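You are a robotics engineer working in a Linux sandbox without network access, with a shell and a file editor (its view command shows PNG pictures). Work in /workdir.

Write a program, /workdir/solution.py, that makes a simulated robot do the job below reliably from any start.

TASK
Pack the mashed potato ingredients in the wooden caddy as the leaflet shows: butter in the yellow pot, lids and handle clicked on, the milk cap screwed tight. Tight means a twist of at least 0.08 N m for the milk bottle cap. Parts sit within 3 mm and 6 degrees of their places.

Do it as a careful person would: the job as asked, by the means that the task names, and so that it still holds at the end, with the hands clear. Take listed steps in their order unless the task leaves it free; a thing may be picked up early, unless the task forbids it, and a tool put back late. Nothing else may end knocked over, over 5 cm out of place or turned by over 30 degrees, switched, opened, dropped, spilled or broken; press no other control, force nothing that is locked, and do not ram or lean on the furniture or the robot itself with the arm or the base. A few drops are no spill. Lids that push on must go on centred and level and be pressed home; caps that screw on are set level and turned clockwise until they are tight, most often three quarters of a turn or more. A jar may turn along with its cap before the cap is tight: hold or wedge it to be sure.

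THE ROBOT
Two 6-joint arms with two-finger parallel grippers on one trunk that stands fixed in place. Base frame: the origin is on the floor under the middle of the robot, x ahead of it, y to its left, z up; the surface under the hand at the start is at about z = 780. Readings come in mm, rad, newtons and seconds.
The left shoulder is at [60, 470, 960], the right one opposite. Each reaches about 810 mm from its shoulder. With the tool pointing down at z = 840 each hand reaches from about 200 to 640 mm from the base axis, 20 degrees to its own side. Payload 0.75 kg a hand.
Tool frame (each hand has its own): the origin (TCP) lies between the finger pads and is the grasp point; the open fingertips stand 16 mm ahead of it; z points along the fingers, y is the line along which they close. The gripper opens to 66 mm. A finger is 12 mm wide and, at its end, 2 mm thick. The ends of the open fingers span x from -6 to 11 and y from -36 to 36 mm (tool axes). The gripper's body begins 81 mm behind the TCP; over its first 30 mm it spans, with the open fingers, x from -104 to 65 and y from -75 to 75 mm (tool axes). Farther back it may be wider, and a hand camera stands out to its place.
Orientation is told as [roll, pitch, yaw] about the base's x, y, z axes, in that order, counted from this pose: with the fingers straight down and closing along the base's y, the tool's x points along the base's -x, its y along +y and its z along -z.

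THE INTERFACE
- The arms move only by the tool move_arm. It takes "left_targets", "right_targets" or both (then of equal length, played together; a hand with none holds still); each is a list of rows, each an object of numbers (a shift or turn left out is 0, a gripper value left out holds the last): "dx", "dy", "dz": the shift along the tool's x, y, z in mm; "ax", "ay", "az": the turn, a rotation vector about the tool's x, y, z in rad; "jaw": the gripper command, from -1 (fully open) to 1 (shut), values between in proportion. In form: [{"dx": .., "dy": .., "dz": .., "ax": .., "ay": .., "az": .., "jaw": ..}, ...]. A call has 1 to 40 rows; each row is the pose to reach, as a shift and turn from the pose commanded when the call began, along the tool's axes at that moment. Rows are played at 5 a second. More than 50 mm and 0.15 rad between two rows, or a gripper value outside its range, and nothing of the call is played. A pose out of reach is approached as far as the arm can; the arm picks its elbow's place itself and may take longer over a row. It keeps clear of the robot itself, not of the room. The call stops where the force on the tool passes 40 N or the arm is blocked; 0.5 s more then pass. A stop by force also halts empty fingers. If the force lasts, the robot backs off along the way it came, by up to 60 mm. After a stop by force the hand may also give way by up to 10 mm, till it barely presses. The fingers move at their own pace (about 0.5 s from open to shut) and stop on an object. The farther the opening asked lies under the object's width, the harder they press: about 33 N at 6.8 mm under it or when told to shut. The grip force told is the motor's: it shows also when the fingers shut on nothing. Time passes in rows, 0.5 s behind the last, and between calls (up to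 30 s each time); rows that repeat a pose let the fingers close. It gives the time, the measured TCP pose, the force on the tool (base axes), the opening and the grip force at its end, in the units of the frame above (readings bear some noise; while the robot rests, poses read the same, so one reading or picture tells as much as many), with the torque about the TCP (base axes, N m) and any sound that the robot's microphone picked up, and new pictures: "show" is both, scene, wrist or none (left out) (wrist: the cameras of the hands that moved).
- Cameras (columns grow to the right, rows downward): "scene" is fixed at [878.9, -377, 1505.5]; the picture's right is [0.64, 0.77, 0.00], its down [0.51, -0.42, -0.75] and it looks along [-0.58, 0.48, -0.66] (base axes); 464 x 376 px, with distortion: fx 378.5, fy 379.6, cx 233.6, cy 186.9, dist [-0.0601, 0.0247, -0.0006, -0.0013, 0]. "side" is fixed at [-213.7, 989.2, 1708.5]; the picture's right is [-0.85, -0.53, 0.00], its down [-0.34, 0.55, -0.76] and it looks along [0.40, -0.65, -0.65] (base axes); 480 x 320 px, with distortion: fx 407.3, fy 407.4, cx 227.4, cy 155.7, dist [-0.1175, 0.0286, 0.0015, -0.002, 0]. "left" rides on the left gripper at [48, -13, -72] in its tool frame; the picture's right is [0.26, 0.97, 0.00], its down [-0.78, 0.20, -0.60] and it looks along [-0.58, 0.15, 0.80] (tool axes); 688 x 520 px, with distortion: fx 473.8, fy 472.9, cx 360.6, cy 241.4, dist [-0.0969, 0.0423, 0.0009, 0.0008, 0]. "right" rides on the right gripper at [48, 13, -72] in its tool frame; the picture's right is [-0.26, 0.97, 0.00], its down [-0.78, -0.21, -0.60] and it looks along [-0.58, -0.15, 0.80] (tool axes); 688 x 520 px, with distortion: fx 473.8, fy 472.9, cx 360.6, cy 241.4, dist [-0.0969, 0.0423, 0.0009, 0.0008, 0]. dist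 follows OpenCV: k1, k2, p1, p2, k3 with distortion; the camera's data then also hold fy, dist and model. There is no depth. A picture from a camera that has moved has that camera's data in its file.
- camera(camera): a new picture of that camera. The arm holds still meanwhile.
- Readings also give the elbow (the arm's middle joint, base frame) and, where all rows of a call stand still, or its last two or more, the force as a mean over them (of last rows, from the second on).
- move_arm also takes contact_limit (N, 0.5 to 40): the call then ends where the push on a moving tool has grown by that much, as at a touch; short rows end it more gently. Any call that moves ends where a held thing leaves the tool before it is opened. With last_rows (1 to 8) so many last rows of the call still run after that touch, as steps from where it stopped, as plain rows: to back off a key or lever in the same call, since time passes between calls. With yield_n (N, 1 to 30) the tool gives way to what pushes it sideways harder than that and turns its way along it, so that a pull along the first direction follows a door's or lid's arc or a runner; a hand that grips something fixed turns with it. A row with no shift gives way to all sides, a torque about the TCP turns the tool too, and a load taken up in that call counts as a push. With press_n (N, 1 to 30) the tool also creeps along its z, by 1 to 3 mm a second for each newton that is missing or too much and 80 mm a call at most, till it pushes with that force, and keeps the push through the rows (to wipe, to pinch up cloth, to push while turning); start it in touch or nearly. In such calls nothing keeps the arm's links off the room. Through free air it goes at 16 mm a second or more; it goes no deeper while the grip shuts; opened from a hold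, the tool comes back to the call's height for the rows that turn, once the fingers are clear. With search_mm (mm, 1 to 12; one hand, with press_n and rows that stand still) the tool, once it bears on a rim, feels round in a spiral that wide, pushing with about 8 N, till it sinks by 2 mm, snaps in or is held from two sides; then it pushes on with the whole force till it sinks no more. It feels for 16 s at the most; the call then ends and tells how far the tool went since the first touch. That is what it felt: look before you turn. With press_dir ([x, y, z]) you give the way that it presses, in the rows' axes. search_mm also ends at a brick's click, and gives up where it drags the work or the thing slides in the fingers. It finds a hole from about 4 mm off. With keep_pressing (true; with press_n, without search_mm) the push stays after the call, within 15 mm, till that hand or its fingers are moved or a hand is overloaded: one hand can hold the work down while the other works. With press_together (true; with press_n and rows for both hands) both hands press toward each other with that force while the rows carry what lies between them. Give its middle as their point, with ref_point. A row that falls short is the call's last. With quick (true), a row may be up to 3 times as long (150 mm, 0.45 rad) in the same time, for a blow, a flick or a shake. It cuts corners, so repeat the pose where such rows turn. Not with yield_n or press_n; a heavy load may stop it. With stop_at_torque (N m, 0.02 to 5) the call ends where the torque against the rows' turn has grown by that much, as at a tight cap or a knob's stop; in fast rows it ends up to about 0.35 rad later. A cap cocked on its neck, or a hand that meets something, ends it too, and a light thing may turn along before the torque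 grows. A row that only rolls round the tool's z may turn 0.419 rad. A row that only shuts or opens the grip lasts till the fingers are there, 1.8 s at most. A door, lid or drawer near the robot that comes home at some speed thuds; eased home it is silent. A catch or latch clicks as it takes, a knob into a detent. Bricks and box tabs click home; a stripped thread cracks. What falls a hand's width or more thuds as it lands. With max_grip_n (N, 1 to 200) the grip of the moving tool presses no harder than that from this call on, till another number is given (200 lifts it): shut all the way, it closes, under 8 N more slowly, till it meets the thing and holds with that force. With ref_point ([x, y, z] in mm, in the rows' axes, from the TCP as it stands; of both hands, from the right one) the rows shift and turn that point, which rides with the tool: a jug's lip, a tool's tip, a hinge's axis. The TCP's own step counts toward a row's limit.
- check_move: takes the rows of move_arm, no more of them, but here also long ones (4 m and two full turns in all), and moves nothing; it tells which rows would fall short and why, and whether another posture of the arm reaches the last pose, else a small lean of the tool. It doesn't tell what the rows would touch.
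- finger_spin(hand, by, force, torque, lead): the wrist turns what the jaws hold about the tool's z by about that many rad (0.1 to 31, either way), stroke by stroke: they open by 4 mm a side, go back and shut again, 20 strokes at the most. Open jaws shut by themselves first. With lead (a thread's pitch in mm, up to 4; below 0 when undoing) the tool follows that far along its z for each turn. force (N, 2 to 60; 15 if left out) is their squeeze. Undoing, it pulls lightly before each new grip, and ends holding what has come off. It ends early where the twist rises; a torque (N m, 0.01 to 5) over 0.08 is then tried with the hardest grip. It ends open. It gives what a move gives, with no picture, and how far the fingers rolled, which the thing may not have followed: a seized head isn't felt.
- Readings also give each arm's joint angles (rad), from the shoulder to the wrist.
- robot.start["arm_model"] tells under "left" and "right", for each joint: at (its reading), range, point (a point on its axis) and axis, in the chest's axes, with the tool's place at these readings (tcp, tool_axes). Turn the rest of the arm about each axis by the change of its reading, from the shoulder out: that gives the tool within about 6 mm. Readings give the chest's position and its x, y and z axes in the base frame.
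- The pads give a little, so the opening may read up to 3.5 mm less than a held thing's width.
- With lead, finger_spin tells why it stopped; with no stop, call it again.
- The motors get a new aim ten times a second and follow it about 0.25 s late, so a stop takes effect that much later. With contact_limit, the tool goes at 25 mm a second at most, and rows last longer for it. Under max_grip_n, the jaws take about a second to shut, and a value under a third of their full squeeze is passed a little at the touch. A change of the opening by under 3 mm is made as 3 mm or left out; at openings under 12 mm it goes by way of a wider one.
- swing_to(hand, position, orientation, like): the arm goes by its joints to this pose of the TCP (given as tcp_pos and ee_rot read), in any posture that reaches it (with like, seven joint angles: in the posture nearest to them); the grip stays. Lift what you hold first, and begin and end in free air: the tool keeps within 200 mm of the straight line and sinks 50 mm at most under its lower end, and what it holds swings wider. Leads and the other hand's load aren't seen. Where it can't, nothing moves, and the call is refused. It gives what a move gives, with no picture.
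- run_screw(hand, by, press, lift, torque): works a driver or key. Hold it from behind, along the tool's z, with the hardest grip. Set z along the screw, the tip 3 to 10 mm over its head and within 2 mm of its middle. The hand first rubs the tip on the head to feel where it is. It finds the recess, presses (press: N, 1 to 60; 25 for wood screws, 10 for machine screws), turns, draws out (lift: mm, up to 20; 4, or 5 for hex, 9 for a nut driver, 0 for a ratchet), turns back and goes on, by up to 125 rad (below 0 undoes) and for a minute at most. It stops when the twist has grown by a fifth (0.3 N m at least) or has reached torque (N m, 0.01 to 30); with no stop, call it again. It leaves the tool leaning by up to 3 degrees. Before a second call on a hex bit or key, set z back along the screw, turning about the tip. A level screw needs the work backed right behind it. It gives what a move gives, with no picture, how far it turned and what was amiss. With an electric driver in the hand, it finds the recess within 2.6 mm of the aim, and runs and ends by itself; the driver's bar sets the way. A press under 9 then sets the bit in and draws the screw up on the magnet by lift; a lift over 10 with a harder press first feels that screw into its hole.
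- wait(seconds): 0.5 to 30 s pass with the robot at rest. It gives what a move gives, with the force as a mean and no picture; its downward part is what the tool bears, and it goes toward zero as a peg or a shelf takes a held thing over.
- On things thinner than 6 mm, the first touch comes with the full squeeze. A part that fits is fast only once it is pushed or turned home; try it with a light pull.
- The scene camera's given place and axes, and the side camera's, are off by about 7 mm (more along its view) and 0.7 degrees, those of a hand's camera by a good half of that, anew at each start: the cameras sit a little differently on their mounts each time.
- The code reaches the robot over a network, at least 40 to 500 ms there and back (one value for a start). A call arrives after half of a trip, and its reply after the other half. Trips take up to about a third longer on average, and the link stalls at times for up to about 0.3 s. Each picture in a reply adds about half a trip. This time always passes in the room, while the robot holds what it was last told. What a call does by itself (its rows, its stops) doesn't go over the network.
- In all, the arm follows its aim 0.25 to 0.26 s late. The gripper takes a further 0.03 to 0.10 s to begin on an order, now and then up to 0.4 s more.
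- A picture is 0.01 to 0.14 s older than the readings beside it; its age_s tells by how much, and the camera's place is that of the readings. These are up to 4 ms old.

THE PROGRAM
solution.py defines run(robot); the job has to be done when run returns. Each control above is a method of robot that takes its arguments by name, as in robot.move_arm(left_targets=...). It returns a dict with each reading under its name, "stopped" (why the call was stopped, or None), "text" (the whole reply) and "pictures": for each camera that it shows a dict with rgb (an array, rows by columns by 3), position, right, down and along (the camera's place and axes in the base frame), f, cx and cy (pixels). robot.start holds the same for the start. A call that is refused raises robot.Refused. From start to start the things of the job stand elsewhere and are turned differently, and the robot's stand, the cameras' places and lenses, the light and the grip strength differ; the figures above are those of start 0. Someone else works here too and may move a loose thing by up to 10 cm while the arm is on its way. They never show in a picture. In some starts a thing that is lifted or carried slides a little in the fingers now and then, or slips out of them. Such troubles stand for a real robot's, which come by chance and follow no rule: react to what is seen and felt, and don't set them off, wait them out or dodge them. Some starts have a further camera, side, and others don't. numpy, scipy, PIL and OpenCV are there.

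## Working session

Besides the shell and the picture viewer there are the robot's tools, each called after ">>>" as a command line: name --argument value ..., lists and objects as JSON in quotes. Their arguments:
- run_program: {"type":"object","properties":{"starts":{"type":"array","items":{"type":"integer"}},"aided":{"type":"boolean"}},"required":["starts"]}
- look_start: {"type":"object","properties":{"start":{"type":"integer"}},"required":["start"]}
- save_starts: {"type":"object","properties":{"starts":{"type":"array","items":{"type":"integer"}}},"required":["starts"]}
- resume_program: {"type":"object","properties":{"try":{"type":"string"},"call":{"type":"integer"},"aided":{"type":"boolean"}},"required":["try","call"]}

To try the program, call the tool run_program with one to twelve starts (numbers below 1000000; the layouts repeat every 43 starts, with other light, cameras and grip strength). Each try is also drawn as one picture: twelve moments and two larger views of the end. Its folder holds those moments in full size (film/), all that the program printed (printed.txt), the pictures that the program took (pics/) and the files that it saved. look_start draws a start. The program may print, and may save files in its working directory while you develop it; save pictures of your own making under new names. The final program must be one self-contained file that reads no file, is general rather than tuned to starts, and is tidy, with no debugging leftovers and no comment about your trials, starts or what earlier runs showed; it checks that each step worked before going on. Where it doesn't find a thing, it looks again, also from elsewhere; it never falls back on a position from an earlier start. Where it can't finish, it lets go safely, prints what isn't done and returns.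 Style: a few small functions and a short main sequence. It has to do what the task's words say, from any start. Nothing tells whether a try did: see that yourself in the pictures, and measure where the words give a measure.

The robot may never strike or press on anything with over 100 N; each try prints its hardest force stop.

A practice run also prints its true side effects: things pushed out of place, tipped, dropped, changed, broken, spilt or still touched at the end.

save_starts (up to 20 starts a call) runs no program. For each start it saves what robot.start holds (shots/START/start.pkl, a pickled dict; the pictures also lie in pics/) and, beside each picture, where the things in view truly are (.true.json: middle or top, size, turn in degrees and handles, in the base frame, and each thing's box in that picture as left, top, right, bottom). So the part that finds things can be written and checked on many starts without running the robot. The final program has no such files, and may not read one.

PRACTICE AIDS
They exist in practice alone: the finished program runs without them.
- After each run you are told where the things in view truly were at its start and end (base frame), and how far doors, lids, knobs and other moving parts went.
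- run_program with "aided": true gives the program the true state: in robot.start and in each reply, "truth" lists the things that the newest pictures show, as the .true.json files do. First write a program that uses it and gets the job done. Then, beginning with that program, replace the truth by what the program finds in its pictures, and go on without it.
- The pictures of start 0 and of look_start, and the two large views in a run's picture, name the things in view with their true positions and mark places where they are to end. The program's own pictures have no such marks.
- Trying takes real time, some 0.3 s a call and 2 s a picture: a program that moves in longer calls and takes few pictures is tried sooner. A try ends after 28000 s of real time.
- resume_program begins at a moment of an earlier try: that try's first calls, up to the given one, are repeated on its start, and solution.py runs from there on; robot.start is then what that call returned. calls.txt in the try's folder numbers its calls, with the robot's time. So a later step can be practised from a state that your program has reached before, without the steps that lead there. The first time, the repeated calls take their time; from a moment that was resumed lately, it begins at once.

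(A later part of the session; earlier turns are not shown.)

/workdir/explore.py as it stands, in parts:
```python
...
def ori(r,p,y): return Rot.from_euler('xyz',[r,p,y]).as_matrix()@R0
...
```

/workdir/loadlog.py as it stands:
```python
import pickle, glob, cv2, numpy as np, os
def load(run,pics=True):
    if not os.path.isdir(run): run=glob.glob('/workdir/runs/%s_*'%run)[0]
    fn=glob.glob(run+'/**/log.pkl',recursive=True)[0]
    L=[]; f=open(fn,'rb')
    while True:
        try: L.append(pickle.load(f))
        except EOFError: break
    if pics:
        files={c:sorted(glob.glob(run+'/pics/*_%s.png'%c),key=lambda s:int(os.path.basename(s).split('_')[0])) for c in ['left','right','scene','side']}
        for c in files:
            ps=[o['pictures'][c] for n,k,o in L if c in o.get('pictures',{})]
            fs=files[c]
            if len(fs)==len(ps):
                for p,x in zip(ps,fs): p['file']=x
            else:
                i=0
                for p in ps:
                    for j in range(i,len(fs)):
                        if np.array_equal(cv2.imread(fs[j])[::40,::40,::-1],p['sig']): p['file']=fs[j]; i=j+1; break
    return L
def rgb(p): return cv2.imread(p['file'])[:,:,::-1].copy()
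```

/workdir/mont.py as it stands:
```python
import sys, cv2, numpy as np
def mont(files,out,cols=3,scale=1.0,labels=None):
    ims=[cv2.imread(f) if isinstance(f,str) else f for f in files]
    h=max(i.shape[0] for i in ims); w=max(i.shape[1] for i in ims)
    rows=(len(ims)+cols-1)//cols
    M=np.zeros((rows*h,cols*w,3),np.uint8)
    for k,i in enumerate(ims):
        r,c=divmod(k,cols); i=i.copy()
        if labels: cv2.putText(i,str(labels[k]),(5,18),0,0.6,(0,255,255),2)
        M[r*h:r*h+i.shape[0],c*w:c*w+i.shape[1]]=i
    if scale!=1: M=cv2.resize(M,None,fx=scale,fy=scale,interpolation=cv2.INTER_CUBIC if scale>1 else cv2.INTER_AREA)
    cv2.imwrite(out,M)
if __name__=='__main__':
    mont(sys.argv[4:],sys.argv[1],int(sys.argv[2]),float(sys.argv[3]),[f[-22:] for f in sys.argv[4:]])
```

View /workdir/v/a.png

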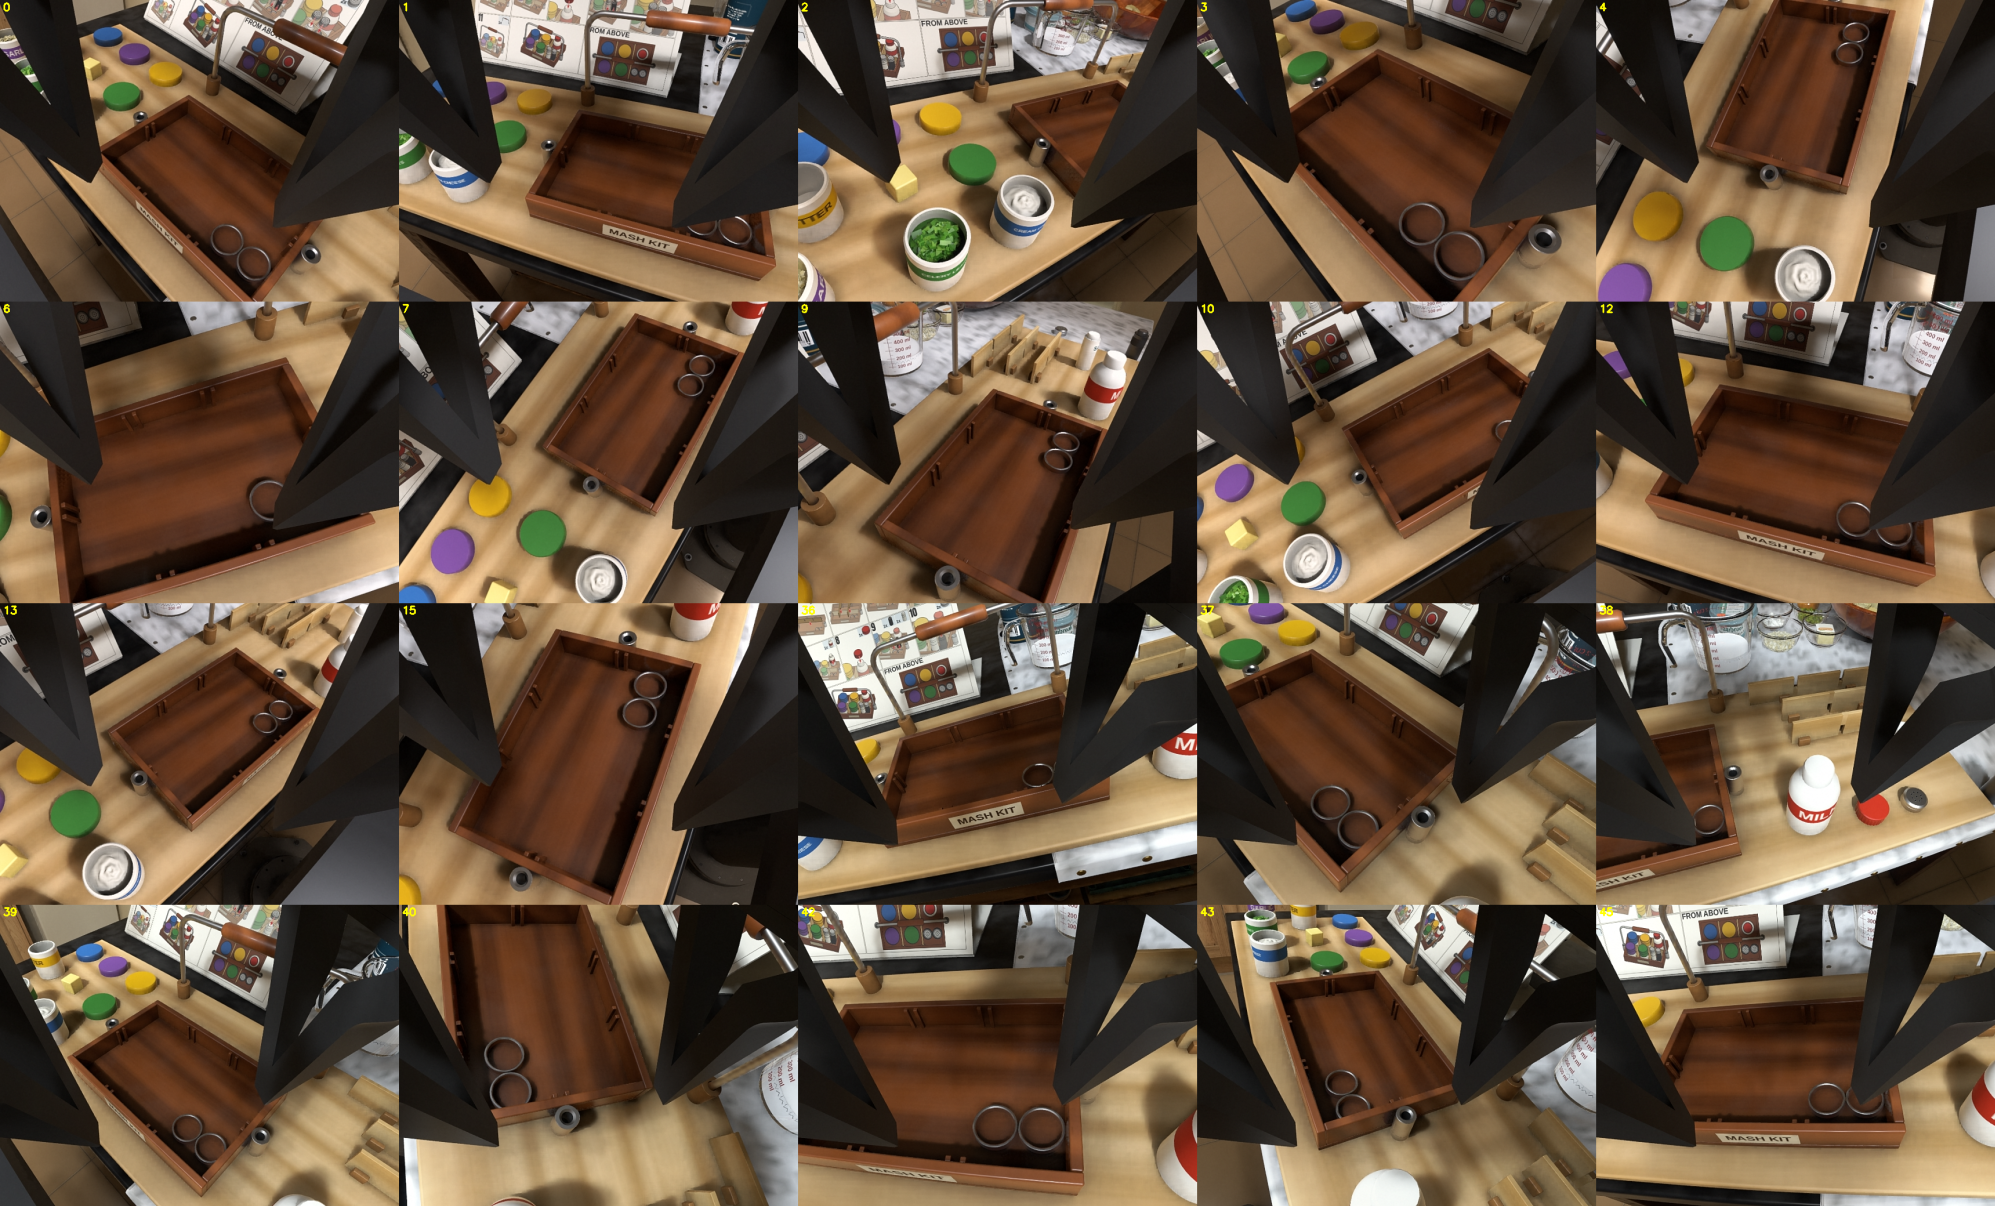

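```bash
cd /workdir; python3 - <<'E'
from mont import *; from loadlog import *
L=load('runs/005_start2')
P=[p for n,k,o in L if n=='move_arm' for p in o['pictures'].values()]
g=lambda im:(255*(im/255.)**0.6).astype(np.uint8)
mont([g(rgb(P[i])[:,:,::-1]) for i in [15,3]],'v/a.png',2,1.5)
E
```

```text
(no output)
```

View /workdir/v/a.png

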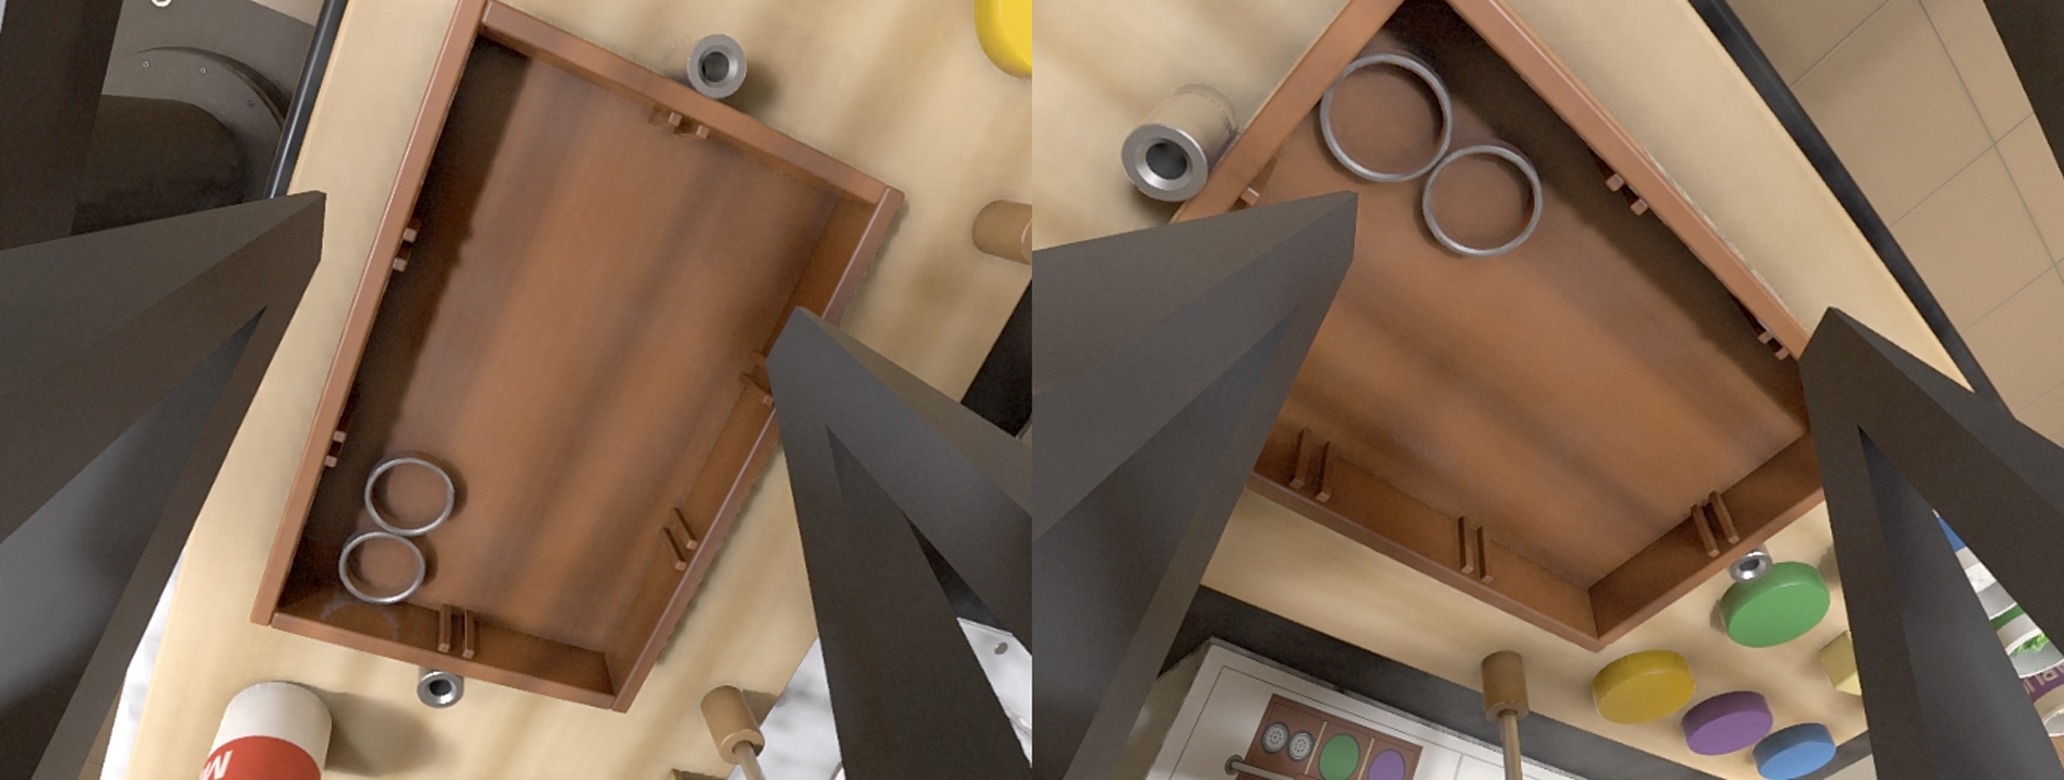

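```bash
cd /workdir; cat > tri.py <<'E'
from loadlog import *; from kin0 import *
from scipy.optimize import least_squares
np.set_printoptions(precision=2,suppress=True,linewidth=170)
def Kof(p): return np.array([[p['f'],0,p['cx']],[0,p['fy'],p['cy']],[0,0,1.]])
def Tof(p):
    T=np.eye(4); R=np.array([p['right'],p['down'],p['along']]).T; u,s,v=np.linalg.svd(R); T[:3,:3]=u@v; T[:3,3]=p['position']; return T
def norm(p,uv): return cv2.undistortPoints(np.array(uv,float).reshape(-1,1,2),Kof(p),np.array(p['dist'])).reshape(-1,2)
E
python3 - <<'E'
from tri import *
L=load('runs/005_start2')
P=[p for n,k,o in L if n=='move_arm' for p in o['pictures'].values()]
p=P[15]; T=Tof(p)
uv=(np.array([[251,622],[627,713],[905,193],[478,-8],[440,688],[717,66],[409,494],[382,567]])+.5)/1.5-.5
n=np.c_[norm(p,uv),np.ones(len(uv))]
def res(x):
    R=rv(x[:3])@T[:3,:3]; t=x[3:6]
    X=np.array([[-x[6],-116,0],[x[6],-116,0],[x[6],116,0],[-x[6],116,0]])
    c=(X-t)@R; return (c[:,:2]/c[:,2:]-n[:4,:2]).ravel()*470
r=least_squares(res,[0,0,0,*(T[:3,3]-[375,100,830]),79]); x=r.x; print(x,np.degrees(x[:3]),r.fun,T[:3,3]-x[3:6])
d=n@(rv(x[:3])@T[:3,:3]).T; print(x[3:6]+d*(-x[5]/d[:,2:]))
# finger masks
for nm,S in [('l',P[:36]),('r',P[36:72])]:
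    A=np.array([rgb(q).max(2) for q in S]).astype(float); m=np.percentile(A,85,axis=0)
    cv2.imwrite('v/f%s.png'%nm,np.clip(m*2,0,255).astype(np.uint8))
from mont import *
g=lambda im:(255*(im/255.)**0.5).astype(np.uint8)
mont([g(rgb(q)[:,:,::-1]) for q in P[72:77]]+['v/fr.png'],'v/a.png',3,1)
print([o['right_finger_gap'] for n,k,o in L[-10:] if n=='move_arm'])
E
```

```text
[  0.04  -0.03   0.06 -71.03  74.25 227.47  78.52] [ 2.31 -1.78  3.52] [ 1.91  0.   -0.06  0.76 -1.01  1.85 -0.6  -2.1 ] [375.63 101.85 823.03]
[[ -79.48 -116.29    0.  ]
 [  78.3  -115.44    0.  ]
 [  78.53  116.99    0.  ]
 [ -77.99  115.35   -0.  ]
 [  -1.7  -124.61   -0.  ]
 [  -1.94  125.81    0.  ]
 [ -41.61  -45.68    0.  ]
 [ -41.06  -77.55    0.  ]]
[66.0, 49.9, 32.9, 17.1, 0.0]
```

View /workdir/v/a.png

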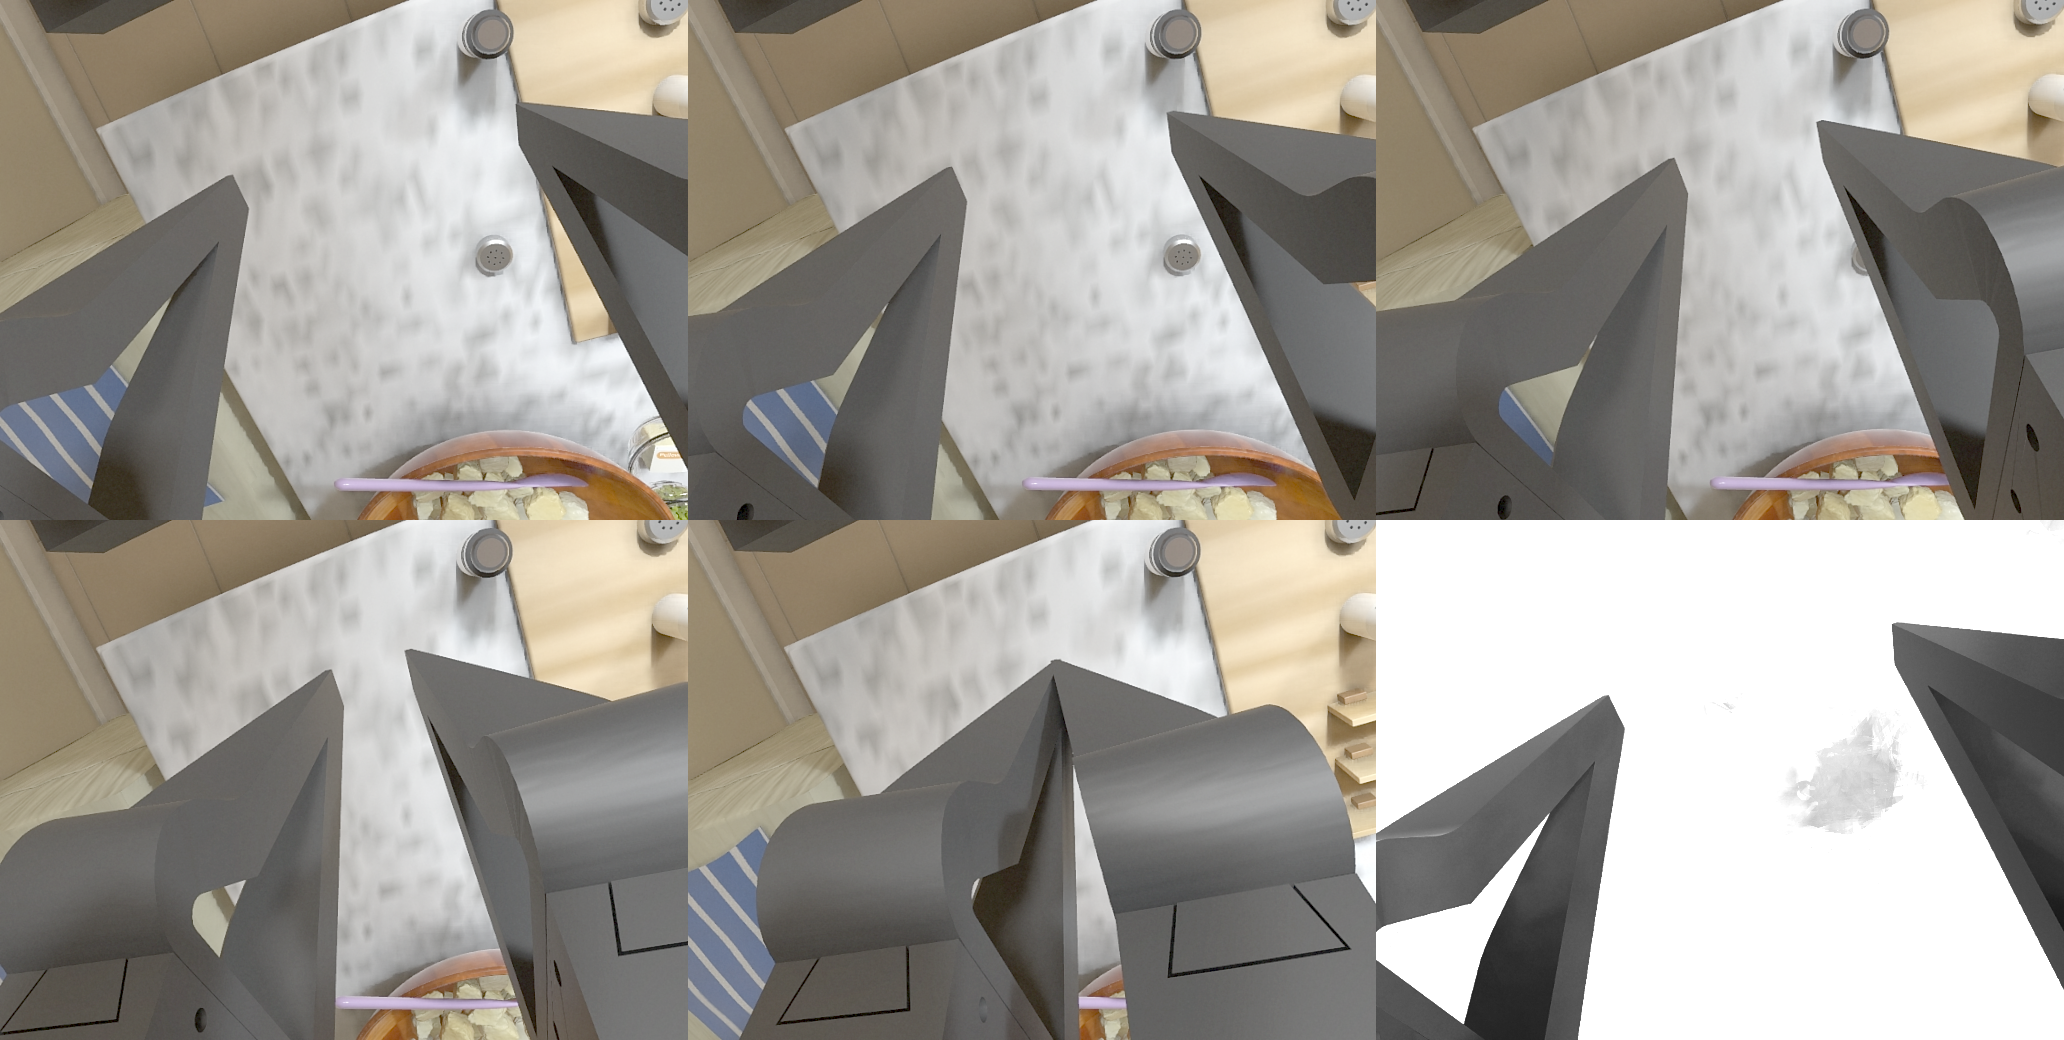

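```bash
cd /workdir; python3 - <<'E'
from tri import *
L=load('runs/005_start2')
P=[p for n,k,o in L if n=='move_arm' for p in o['pictures'].values()]
o=[o for n,k,o in L if n=='move_arm'][-1]
p=P[76]; T=Tof(p); R=ori(*o['right_ee_rot']); Tt=np.eye(4);Tt[:3,:3]=R;Tt[:3,3]=o['right_tcp_pos']
M=np.linalg.inv(Tt)@T; np.set_printoptions(precision=4); print(M); np.set_printoptions(precision=1)
gaps=[66,49.9,32.9,17.1,0]; off=[(0,0),(688,0),(1376,0),(0,520),(688,520)]
def tri(name,sg,obs):
    A=[];b=[]
    for k,uv in obs.items():
        n=np.r_[norm(p,[np.subtract(uv,off[k])])[0],1]; d=M[:3,:3]@n; d/=np.linalg.norm(d); c=M[:3,3]-[0,sg*gaps[k]/2,0]
        Q=np.eye(3)-np.outer(d,d); A.append(Q); b.append(Q@c)
    A=np.vstack(A);b=np.hstack(b); x=np.linalg.lstsq(A,b,rcond=None)[0]; print(name,x,np.abs(A@x-b).max().round(2))
tri('A tip+x',-1,{0:(233,175),1:(952,167),2:(1674,158),3:(331,670),4:(1055,660)})
tri('A tip-x',-1,{0:(248,208),1:(966,201),2:(1688,193),3:(343,707)})
tri('B tip+x',1,{0:(516,103),1:(1167,113),2:(1817,122),3:(405,651),4:(1057,661)})
tri('B tip-x',1,{0:(520,143),1:(1171,152),2:(1823,161),3:(413,688)})
tri('A hole',-1,{0:(220,240),1:(941,232),2:(1667,224),3:(329,737)})
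tri('B hole',1,{0:(552,163),1:(1198,174),2:(1843,184),3:(427,713)})
tri('B holeend',1,{1:(1355,500),2:(1974,508)})
tri('B bump0',1,{1:(1310,196),2:(1922,213),3:(468,749)})
tri('B bumpend',1,{2:(2024,353),3:(544,894),4:(1116,913)})
tri('A bumpend',-1,{2:(1467,443),3:(162,930),4:(957,939)})
tri('A bump far',-1,{3:(0,955),4:(773,960)})
tri('A hole2',-1,{0:(93,385),1:(833,375),2:(1581,364),3:(257,877),4:(1019,864)})
tri('A bump0',-1,{3:(240,800),4:(997,783),0:(80,315)})
E
```

```text
[[ -0.2555  -0.776   -0.5766  47.791 ]
 [  0.9668  -0.2042  -0.1536  12.7728]
 [  0.0015  -0.5968   0.8024 -71.8366]
 [  0.       0.       0.       1.    ]]
A tip+x [ 3.6  2.5 27.1] 0.23
A tip-x [-5.8  2.7 26.3] 0.18
B tip+x [ 4.2  2.9 26.6] 0.34
B tip-x [-4.7  2.6 25.2] 0.2
A hole [-2.3  1.1  9. ] 0.23
B hole [-1.5  4.5  8.5] 0.29
B holeend [-20.7   9.9 -45.4] 0.06
B bump0 [ 16.6   8.  -30.2] 0.3
B bumpend [ 16.7   9.9 -49.9] 0.16
A bumpend [ 19.3  -2.  -51.2] 0.92
A bump far [ 21.9 -15.6 -52.7] 0.56
A hole2 [  7.1  -1.9 -34.4] 0.52
A bump0 [ 14.2  -2.8 -27.8] 0.3
```

```bash
cd /workdir; cat > eng.py <<'E'
import numpy as np, cv2
from scipy.spatial import ConvexHull
from scipy.spatial.transform import Rotation as Rot
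def rv(v): return cv2.Rodrigues(np.asarray(v,float))[0]
def pose(p=(0,0,0),R=np.eye(3)):
    T=np.eye(4); T[:3,:3]=R; T[:3,3]=p; return T
def inv(T): return pose(-T[:3,:3].T@T[:3,3],T[:3,:3].T)
def app(T,P): return P@T[:3,:3].T+T[:3,3]
def tw(x): return pose(x[:3],rv(x[3:6]))
def hull(P):
    e=ConvexHull(np.array(P,float)).equations; return e[np.unique(e.round(4),axis=0,return_index=True)[1]]
def boxpts(lo,hi): return np.array([[x,y,z] for x in (lo[0],hi[0]) for y in (lo[1],hi[1]) for z in (lo[2],hi[2])],float)
def cylpts(c,r,z0,z1,n=12):
    a=np.arange(n)*2*np.pi/n; return np.array([[c[0]+r*np.cos(t),c[1]+r*np.sin(t),z] for t in a for z in (z0,z1)])
def hidden(eye,P,planes,margin=-0.4):
    a=planes[:,:3]@eye+planes[:,3]-margin; b=P@planes[:,:3].T+planes[:,3]-margin
    with np.errstate(all='ignore'): t=a/(a-b)
    t0=np.where((a>0)&(b<0),t,0).max(1); t1=np.where((a<0)&(b>0),t,1).min(1)
    return (t0<t1)&~((a>0)&(b>0)).any(1)
class View:
    def __init__(s,p,rgb):
        s.p=p; s.rgb=rgb; s.f=np.array([p['f'],p['fy']]); s.c=np.array([p['cx'],p['cy']]); s.d=np.array(p['dist'])
        R=np.array([p['right'],p['down'],p['along']]).T; u,_,v=np.linalg.svd(R); s.T=pose(p['position'],u@v)
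    def feat(s):
        im=np.log(cv2.GaussianBlur(s.rgb.astype(np.float32),(0,0),0.7)+30); m=im.mean(2,keepdims=True)
        return np.dstack([m*0.6,(im-m)*2])
    def pix(s,C):
        x=C[:,:2]/np.maximum(C[:,2:],1e-3); r2=np.minimum((x*x).sum(1,keepdims=True),4); k1,k2,p1,p2=s.d[:4]
        xy=2*x[:,:1]*x[:,1:]
        return (x*(1+k1*r2+k2*r2*r2)+np.c_[p1*xy+p2*(r2+2*x[:,:1]**2),p2*xy+p1*(r2+2*x[:,1:]**2)])*s.f+s.c
    def inside(s,C,m=4):
        uv=s.pix(C); h,w=s.rgb.shape[:2]
        return (C[:,2]>15)&(uv[:,0]>m)&(uv[:,0]<w-1-m)&(uv[:,1]>m)&(uv[:,1]<h-1-m)
def cands(F,uv,n,L,K=4):
    t=np.c_[-n[:,1],n[:,0]]; s=np.arange(-L-2,L+2.1,1.0); prof=0
    for o in (-2,-1,0,1,2):
        g=(uv[:,None]+s[None,:,None]*n[:,None]+o*t[:,None]).astype(np.float32)
        prof=prof+cv2.remap(F,g[...,0],g[...,1],cv2.INTER_LINEAR,borderMode=cv2.BORDER_REPLICATE)/5
    G=np.linalg.norm(prof[:,2:]-prof[:,:-2],axis=2); a,b,c=G[:,:-2],G[:,1:-1],G[:,2:]
    pk=np.where((b>=a)&(b>c),b,0); off=s[2:-2]+np.clip(0.5*(a-c)/np.minimum(a-2*b+c,-1e-6),-.5,.5)
    i=np.argsort(-pk,1)[:,:K]
    return np.take_along_axis(off,i,1),np.take_along_axis(pk,i,1)
def line(a,b,n):
    a=np.array(a,float);b=np.array(b,float); t=((np.arange(n)+.5)/n)[:,None]
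    return np.c_[a+(b-a)*t,np.tile((b-a)/np.linalg.norm(b-a),(n,1))]
def circle(c,r,n):
    a=np.arange(n)*2*np.pi/n; return np.c_[c[0]+r*np.cos(a),c[1]+r*np.sin(a),0*a+c[2],-np.sin(a),np.cos(a),0*a]
def sides(c,r0,z0,r1,z1,eye,n):
    d=eye[:2]-c[:2]; D=np.linalg.norm(d); k=(r1-r0)/(z1-z0); q=(r0+k*(eye[2]-z0))/D
    out=[]
    for sg in (1,-1):
        a=np.arctan2(d[1],d[0])+sg*np.arccos(np.clip(q,-1,1)); u=np.array([np.cos(a),np.sin(a)])
        out.append(line([*(c[:2]+r0*u),z0],[*(c[:2]+r1*u),z1],n))
    return np.vstack(out)
def normals(v,T,E):
    C=app(T,E[:,:3]); uv=v.pix(C); t=v.pix(C+E[:,3:6]@T[:3,:3].T*0.1)-uv; t/=np.linalg.norm(t,axis=1,keepdims=True)+1e-12
    return uv,np.c_[t[:,1],-t[:,0]]
def choose(off,st,d,sig):
    w=np.minimum(st/0.12,1)**2*np.exp(-0.5*((off-d[:,None])/sig)**2); i=w.argmax(1); k=np.arange(len(d))
    return off[k,i],w[k,i]
def draw(v,T,E,col=(0,255,0),im=None,sc=2):
    if im is None: im=cv2.resize((255*(v.rgb[:,:,::-1]/255.)**0.7).astype(np.uint8),None,fx=sc,fy=sc,interpolation=cv2.INTER_CUBIC)
    for u in (v.pix(app(T,E[:,:3]))+.5)*sc-.5:
        if np.abs(u).max()<5000: cv2.circle(im,tuple((u*16).round().astype(int)),14,col,-1,cv2.LINE_AA,4)
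    return im
E
cat > fing.py <<'E'
from eng import *; import pickle, loadlog
from scipy.optimize import least_squares
np.set_printoptions(precision=2,suppress=True,linewidth=170)
MR=pose([48,13,-72],np.array([[-.2555,-.776,-.5766],[.9668,-.2042,-.1536],[.0015,-.5968,.8024]]))
R0=np.diag([-1.,1,-1])
def mount(d,h):
    p=d['pictures'][h]; v=View(p,p['rgb']); Tt=pose(d[h+'_tcp_pos'],Rot.from_euler('xyz',d[h+'_ee_rot']).as_matrix()@R0); return v,inv(Tt)@v.T
S=[pickle.load(open('shots/%d/start.pkl'%s,'rb')) for s in range(30)]
if __name__=='__main__':
  for h in ['left','right']:
    M=np.array([mount(d,h)[1] for d in S]); np.set_printoptions(precision=4); print(M.mean(0)[:3],M.std(0)[:3].max(0)); np.set_printoptions(precision=1)
    print(np.array([[d['pictures'][h][k] for k in ['f','cx','cy']]+list(d['pictures'][h]['rgb'].shape[:2]) for d in S]).T)
  print([('side' in d['pictures'])*1 for d in S])
E
python3 fing.py
```

```text
[[  0.2564  -0.7757  -0.5767  48.2002]
 [  0.9666   0.2058   0.153  -12.8147]
 [ -0.0001  -0.5966   0.8025 -71.9558]] [0.001  0.0009 0.001  0.5644]
[[473.8 473.8 473.8 473.8 473.8 473.8 473.8 473.8 473.8 473.8 473.8 473.8 473.8 473.8 473.8 473.8 473.8 473.8 473.8 473.8 473.8 473.8 473.8 473.8 473.8 473.8 473.8
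  473.8 473.8 473.8]
 [360.6 360.6 360.6 360.6 360.6 360.6 360.6 360.6 360.6 360.6 360.6 360.6 360.6 360.6 360.6 360.6 360.6 360.6 360.6 360.6 360.6 360.6 360.6 360.6 360.6 360.6 360.6
  360.6 360.6 360.6]
 [241.4 241.4 241.4 241.4 241.4 241.4 241.4 241.4 241.4 241.4 241.4 241.4 241.4 241.4 241.4 241.4 241.4 241.4 241.4 241.4 241.4 241.4 241.4 241.4 241.4 241.4 241.4
  241.4 241.4 241.4]
 [520.  520.  520.  520.  520.  520.  520.  520.  520.  520.  520.  520.  520.  520.  520.  520.  520.  520.  520.  520.  520.  520.  520.  520.  520.  520.  520.
  520.  520.  520. ]
 [688.  688.  688.  688.  688.  688.  688.  688.  688.  688.  688.  688.  688.  688.  688.  688.  688.  688.  688.  688.  688.  688.  688.  688.  688.  688.  688.
  688.  688.  688. ]]
[[ -0.2559  -0.7758  -0.5768  48.3134]
 [  0.9667  -0.2054  -0.1528  12.8326]
 [  0.0001  -0.5967   0.8025 -72.397 ]] [0.0009 0.0009 0.001  0.3798]
[[473.8 473.8 473.8 473.8 473.8 473.8 473.8 473.8 473.8 473.8 473.8 473.8 473.8 473.8 473.8 473.8 473.8 473.8 473.8 473.8 473.8 473.8 473.8 473.8 473.8 473.8 473.8
  473.8 473.8 473.8]
 [360.6 360.6 360.6 360.6 360.6 360.6 360.6 360.6 360.6 360.6 360.6 360.6 360.6 360.6 360.6 360.6 360.6 360.6 360.6 360.6 360.6 360.6 360.6 360.6 360.6 360.6 360.6
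  360.6 360.6 360.6]
 [241.4 241.4 241.4 241.4 241.4 241.4 241.4 241.4 241.4 241.4 241.4 241.4 241.4 241.4 241.4 241.4 241.4 241.4 241.4 241.4 241.4 241.4 241.4 241.4 241.4 241.4 241.4
  241.4 241.4 241.4]
 [520.  520.  520.  520.  520.  520.  520.  520.  520.  520.  520.  520.  520.  520.  520.  520.  520.  520.  520.  520.  520.  520.  520.  520.  520.  520.  520.
  520.  520.  520. ]
 [688.  688.  688.  688.  688.  688.  688.  688.  688.  688.  688.  688.  688.  688.  688.  688.  688.  688.  688.  688.  688.  688.  688.  688.  688.  688.  688.
  688.  688.  688. ]]
[1, 1, 1, 1, 1, 1, 1, 1, 1, 1, 1, 1, 1, 1, 1, 1, 1, 1, 1, 1, 1, 1, 1, 1, 1, 1, 1, 1, 1, 1]
```

```bash
cd /workdir; cat > fing2.py <<'E'
from fing import *
from scipy.sparse import lil_matrix
ML={'left':pose([48.2,-12.8,-72.2],np.array([[.256,-.7758,-.5767],[.9667,.2056,.153],[0,-.5966,.8025]])),'right':pose([48.2,12.8,-72.2],np.array([[-.256,-.7758,-.5767],[.9667,-.2056,-.153],[0,-.5966,.8025]]))}
V=[]
for s,d in enumerate(S):
    for k,h in enumerate(['left','right']): V.append((mount(d,h)[0],h,2*s+k,66.))
for s in (2,11):
    L=loadlog.load('runs/005_start%d'%s); O=[o for n,k,o in L if n=='move_arm'][-5:-1]
    for o in O: p=o['pictures']['right']; V.append((View(p,loadlog.rgb(p)),'right',2*s+1,o['right_finger_gap']))
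for v,*_ in V: v.F=v.feat()
g0=np.array([4,-5,17,2,0, -19,4, 13,20, 17.])
def fingers(g,gap):
    xa,xb,zt,t,y0,xb2,yb2,xa3,w3,zt2=g; E=np.vstack([line([xb,y0,zt2],[xb2,yb2,-45],20),line([xa,y0+t,zt],[xa3,w3,-25],16),line([xa,y0,zt],[xb,y0,zt2],6)])
    E[:,1]+=gap/2; return np.vstack([E,E*[1,-1,1,1,-1,1]])
x=np.r_[g0,np.zeros(360)]
def Tc(x,h,i): return inv(ML[h]@tw(x[10+6*i:16+6*i]))
# coarse: grid on camera shift
for v,h,i,gap in V[:60]:
    G=cv2.GaussianBlur(v.F,(0,0),1.5); best=(-1,0); E=fingers(g0,gap)
    gx=cv2.Sobel(G,-1,1,0); gy=cv2.Sobel(G,-1,0,1)
    for dz in np.arange(-12,13,2.):
        T=inv(ML[h]@tw([0,0,dz,0,0,0])); ok=v.inside(app(T,E[:,:3]),35); uv,n=normals(v,T,E[ok]); z=app(T,E[ok,:3])[:,2:]
        for dx in np.arange(-6,6.1,.5):
            D=np.array([[dx,dy] for dy in np.arange(-6,6.1,.5)]); u=(uv[None]-D[:,None]*473/z[None]).round().astype(int); u[...,0]=u[...,0].clip(0,687); u[...,1]=u[...,1].clip(0,519)
            sc=np.minimum(np.linalg.norm(gx[u[...,1],u[...,0]]*n[None,:,:1]+gy[u[...,1],u[...,0]]*n[None,:,1:],axis=2),.6).mean(1)
            if sc.max()>best[0]: best=(sc.max(),[*D[sc.argmax()],dz])
    x[10+6*i:13+6*i]=best[1]
for Lw in (14,8,5,3,2):
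    M=[]
    for v,h,i,gap in V:
        E=fingers(x[:10],gap); T=Tc(x,h,i); ok=v.inside(app(T,E[:,:3])); uv,n=normals(v,T,E[ok]); o,st=cands(v.F,uv,n,Lw); o,w=choose(o,st,0*o[:,0],Lw)
        M.append((ok,uv+n*o[:,None],n,np.sqrt(w)))
    def res(x):
        r=[((v.pix(app(Tc(x,h,i),fingers(x[:10],gap)[ok,:3]))-u)*n).sum(1)*w for (v,h,i,gap),(ok,u,n,w) in zip(V,M)]
        return np.concatenate(r+[(x[10:].reshape(-1,6)/[3,3,5,.008,.008,.008]).ravel()*.5])
    sp=lil_matrix((len(res(x)),370)); a=0
    for (v,h,i,gap),(ok,*_) in zip(V,M): b=a+ok.sum(); sp[a:b,:10]=1; sp[a:b,10+6*i:16+6*i]=1; a=b
    for k in range(360): sp[a+k,10+k]=1
    r=least_squares(res,x,jac_sparsity=sp,loss='soft_l1',f_scale=1,x_scale='jac',max_nfev=25,tr_options={'atol':1e-10,'btol':1e-10}); x=r.x; print(Lw,x[:10],np.median(np.abs(r.fun)))
C=x[10:].reshape(-1,6)*[1,1,1,57.3,57.3,57.3]; print(C.mean(0),C.std(0)); print(C[:8],C[23])
pickle.dump(x,open('fing.pkl','wb'))
from mont import mont
mont([draw(V[k][0],Tc(x,V[k][1],V[k][2]),fingers(x[:10],V[k][3])) for k in (0,3,62,63)],'v/a.png',2,0.6)
E
time python3 fing2.py
```

```text
14 [  8.73  -0.8   15.39   2.25  -0.   -22.03   5.82  17.01  19.42  15.47] 0.2220810750491927
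8 [  8.46  -1.21  15.95   2.22   0.01 -23.52   6.17  16.87  19.64  16.02] 0.16684187088802457
5 [  8.5   -1.18  15.83   2.22   0.02 -23.42   6.15  16.9   19.54  15.9 ] 0.15812766353634305
3 [  8.49  -1.19  15.83   2.22   0.02 -23.42   6.15  16.91  19.51  15.91] 0.15328721692024688
2 [  8.49  -1.18  15.82   2.24   0.02 -23.4    6.15  16.93  19.44  15.89] 0.14932414139633626
[-0.38  0.01 -0.2   0.04  0.11  0.05] [2.44 2.59 4.43 0.74 0.56 0.41]
[[ -1.19  -0.14   1.24   0.29   0.15  -0.19]
 [ -0.39   2.99  -5.5    0.13  -0.13   0.6 ]
 [ -8.03  11.56   7.11   5.29   3.72   2.26]
 [  1.14  -2.81  -2.01  -0.45  -0.66  -0.02]
 [ -2.26  -5.18   0.51  -0.42   0.09  -0.14]
 [ -3.14   3.3  -10.37  -0.14  -0.36   0.28]
 [ -0.78  -2.6   -4.31   0.24   0.49   0.01]
 [ -3.03   2.54  -2.93  -0.36  -0.03   0.12]] [ 1.19  0.42 -0.84  0.23  0.04 -0.11]
real	0m13.933s
user	0m13.450s
sys	0m0.687s
```

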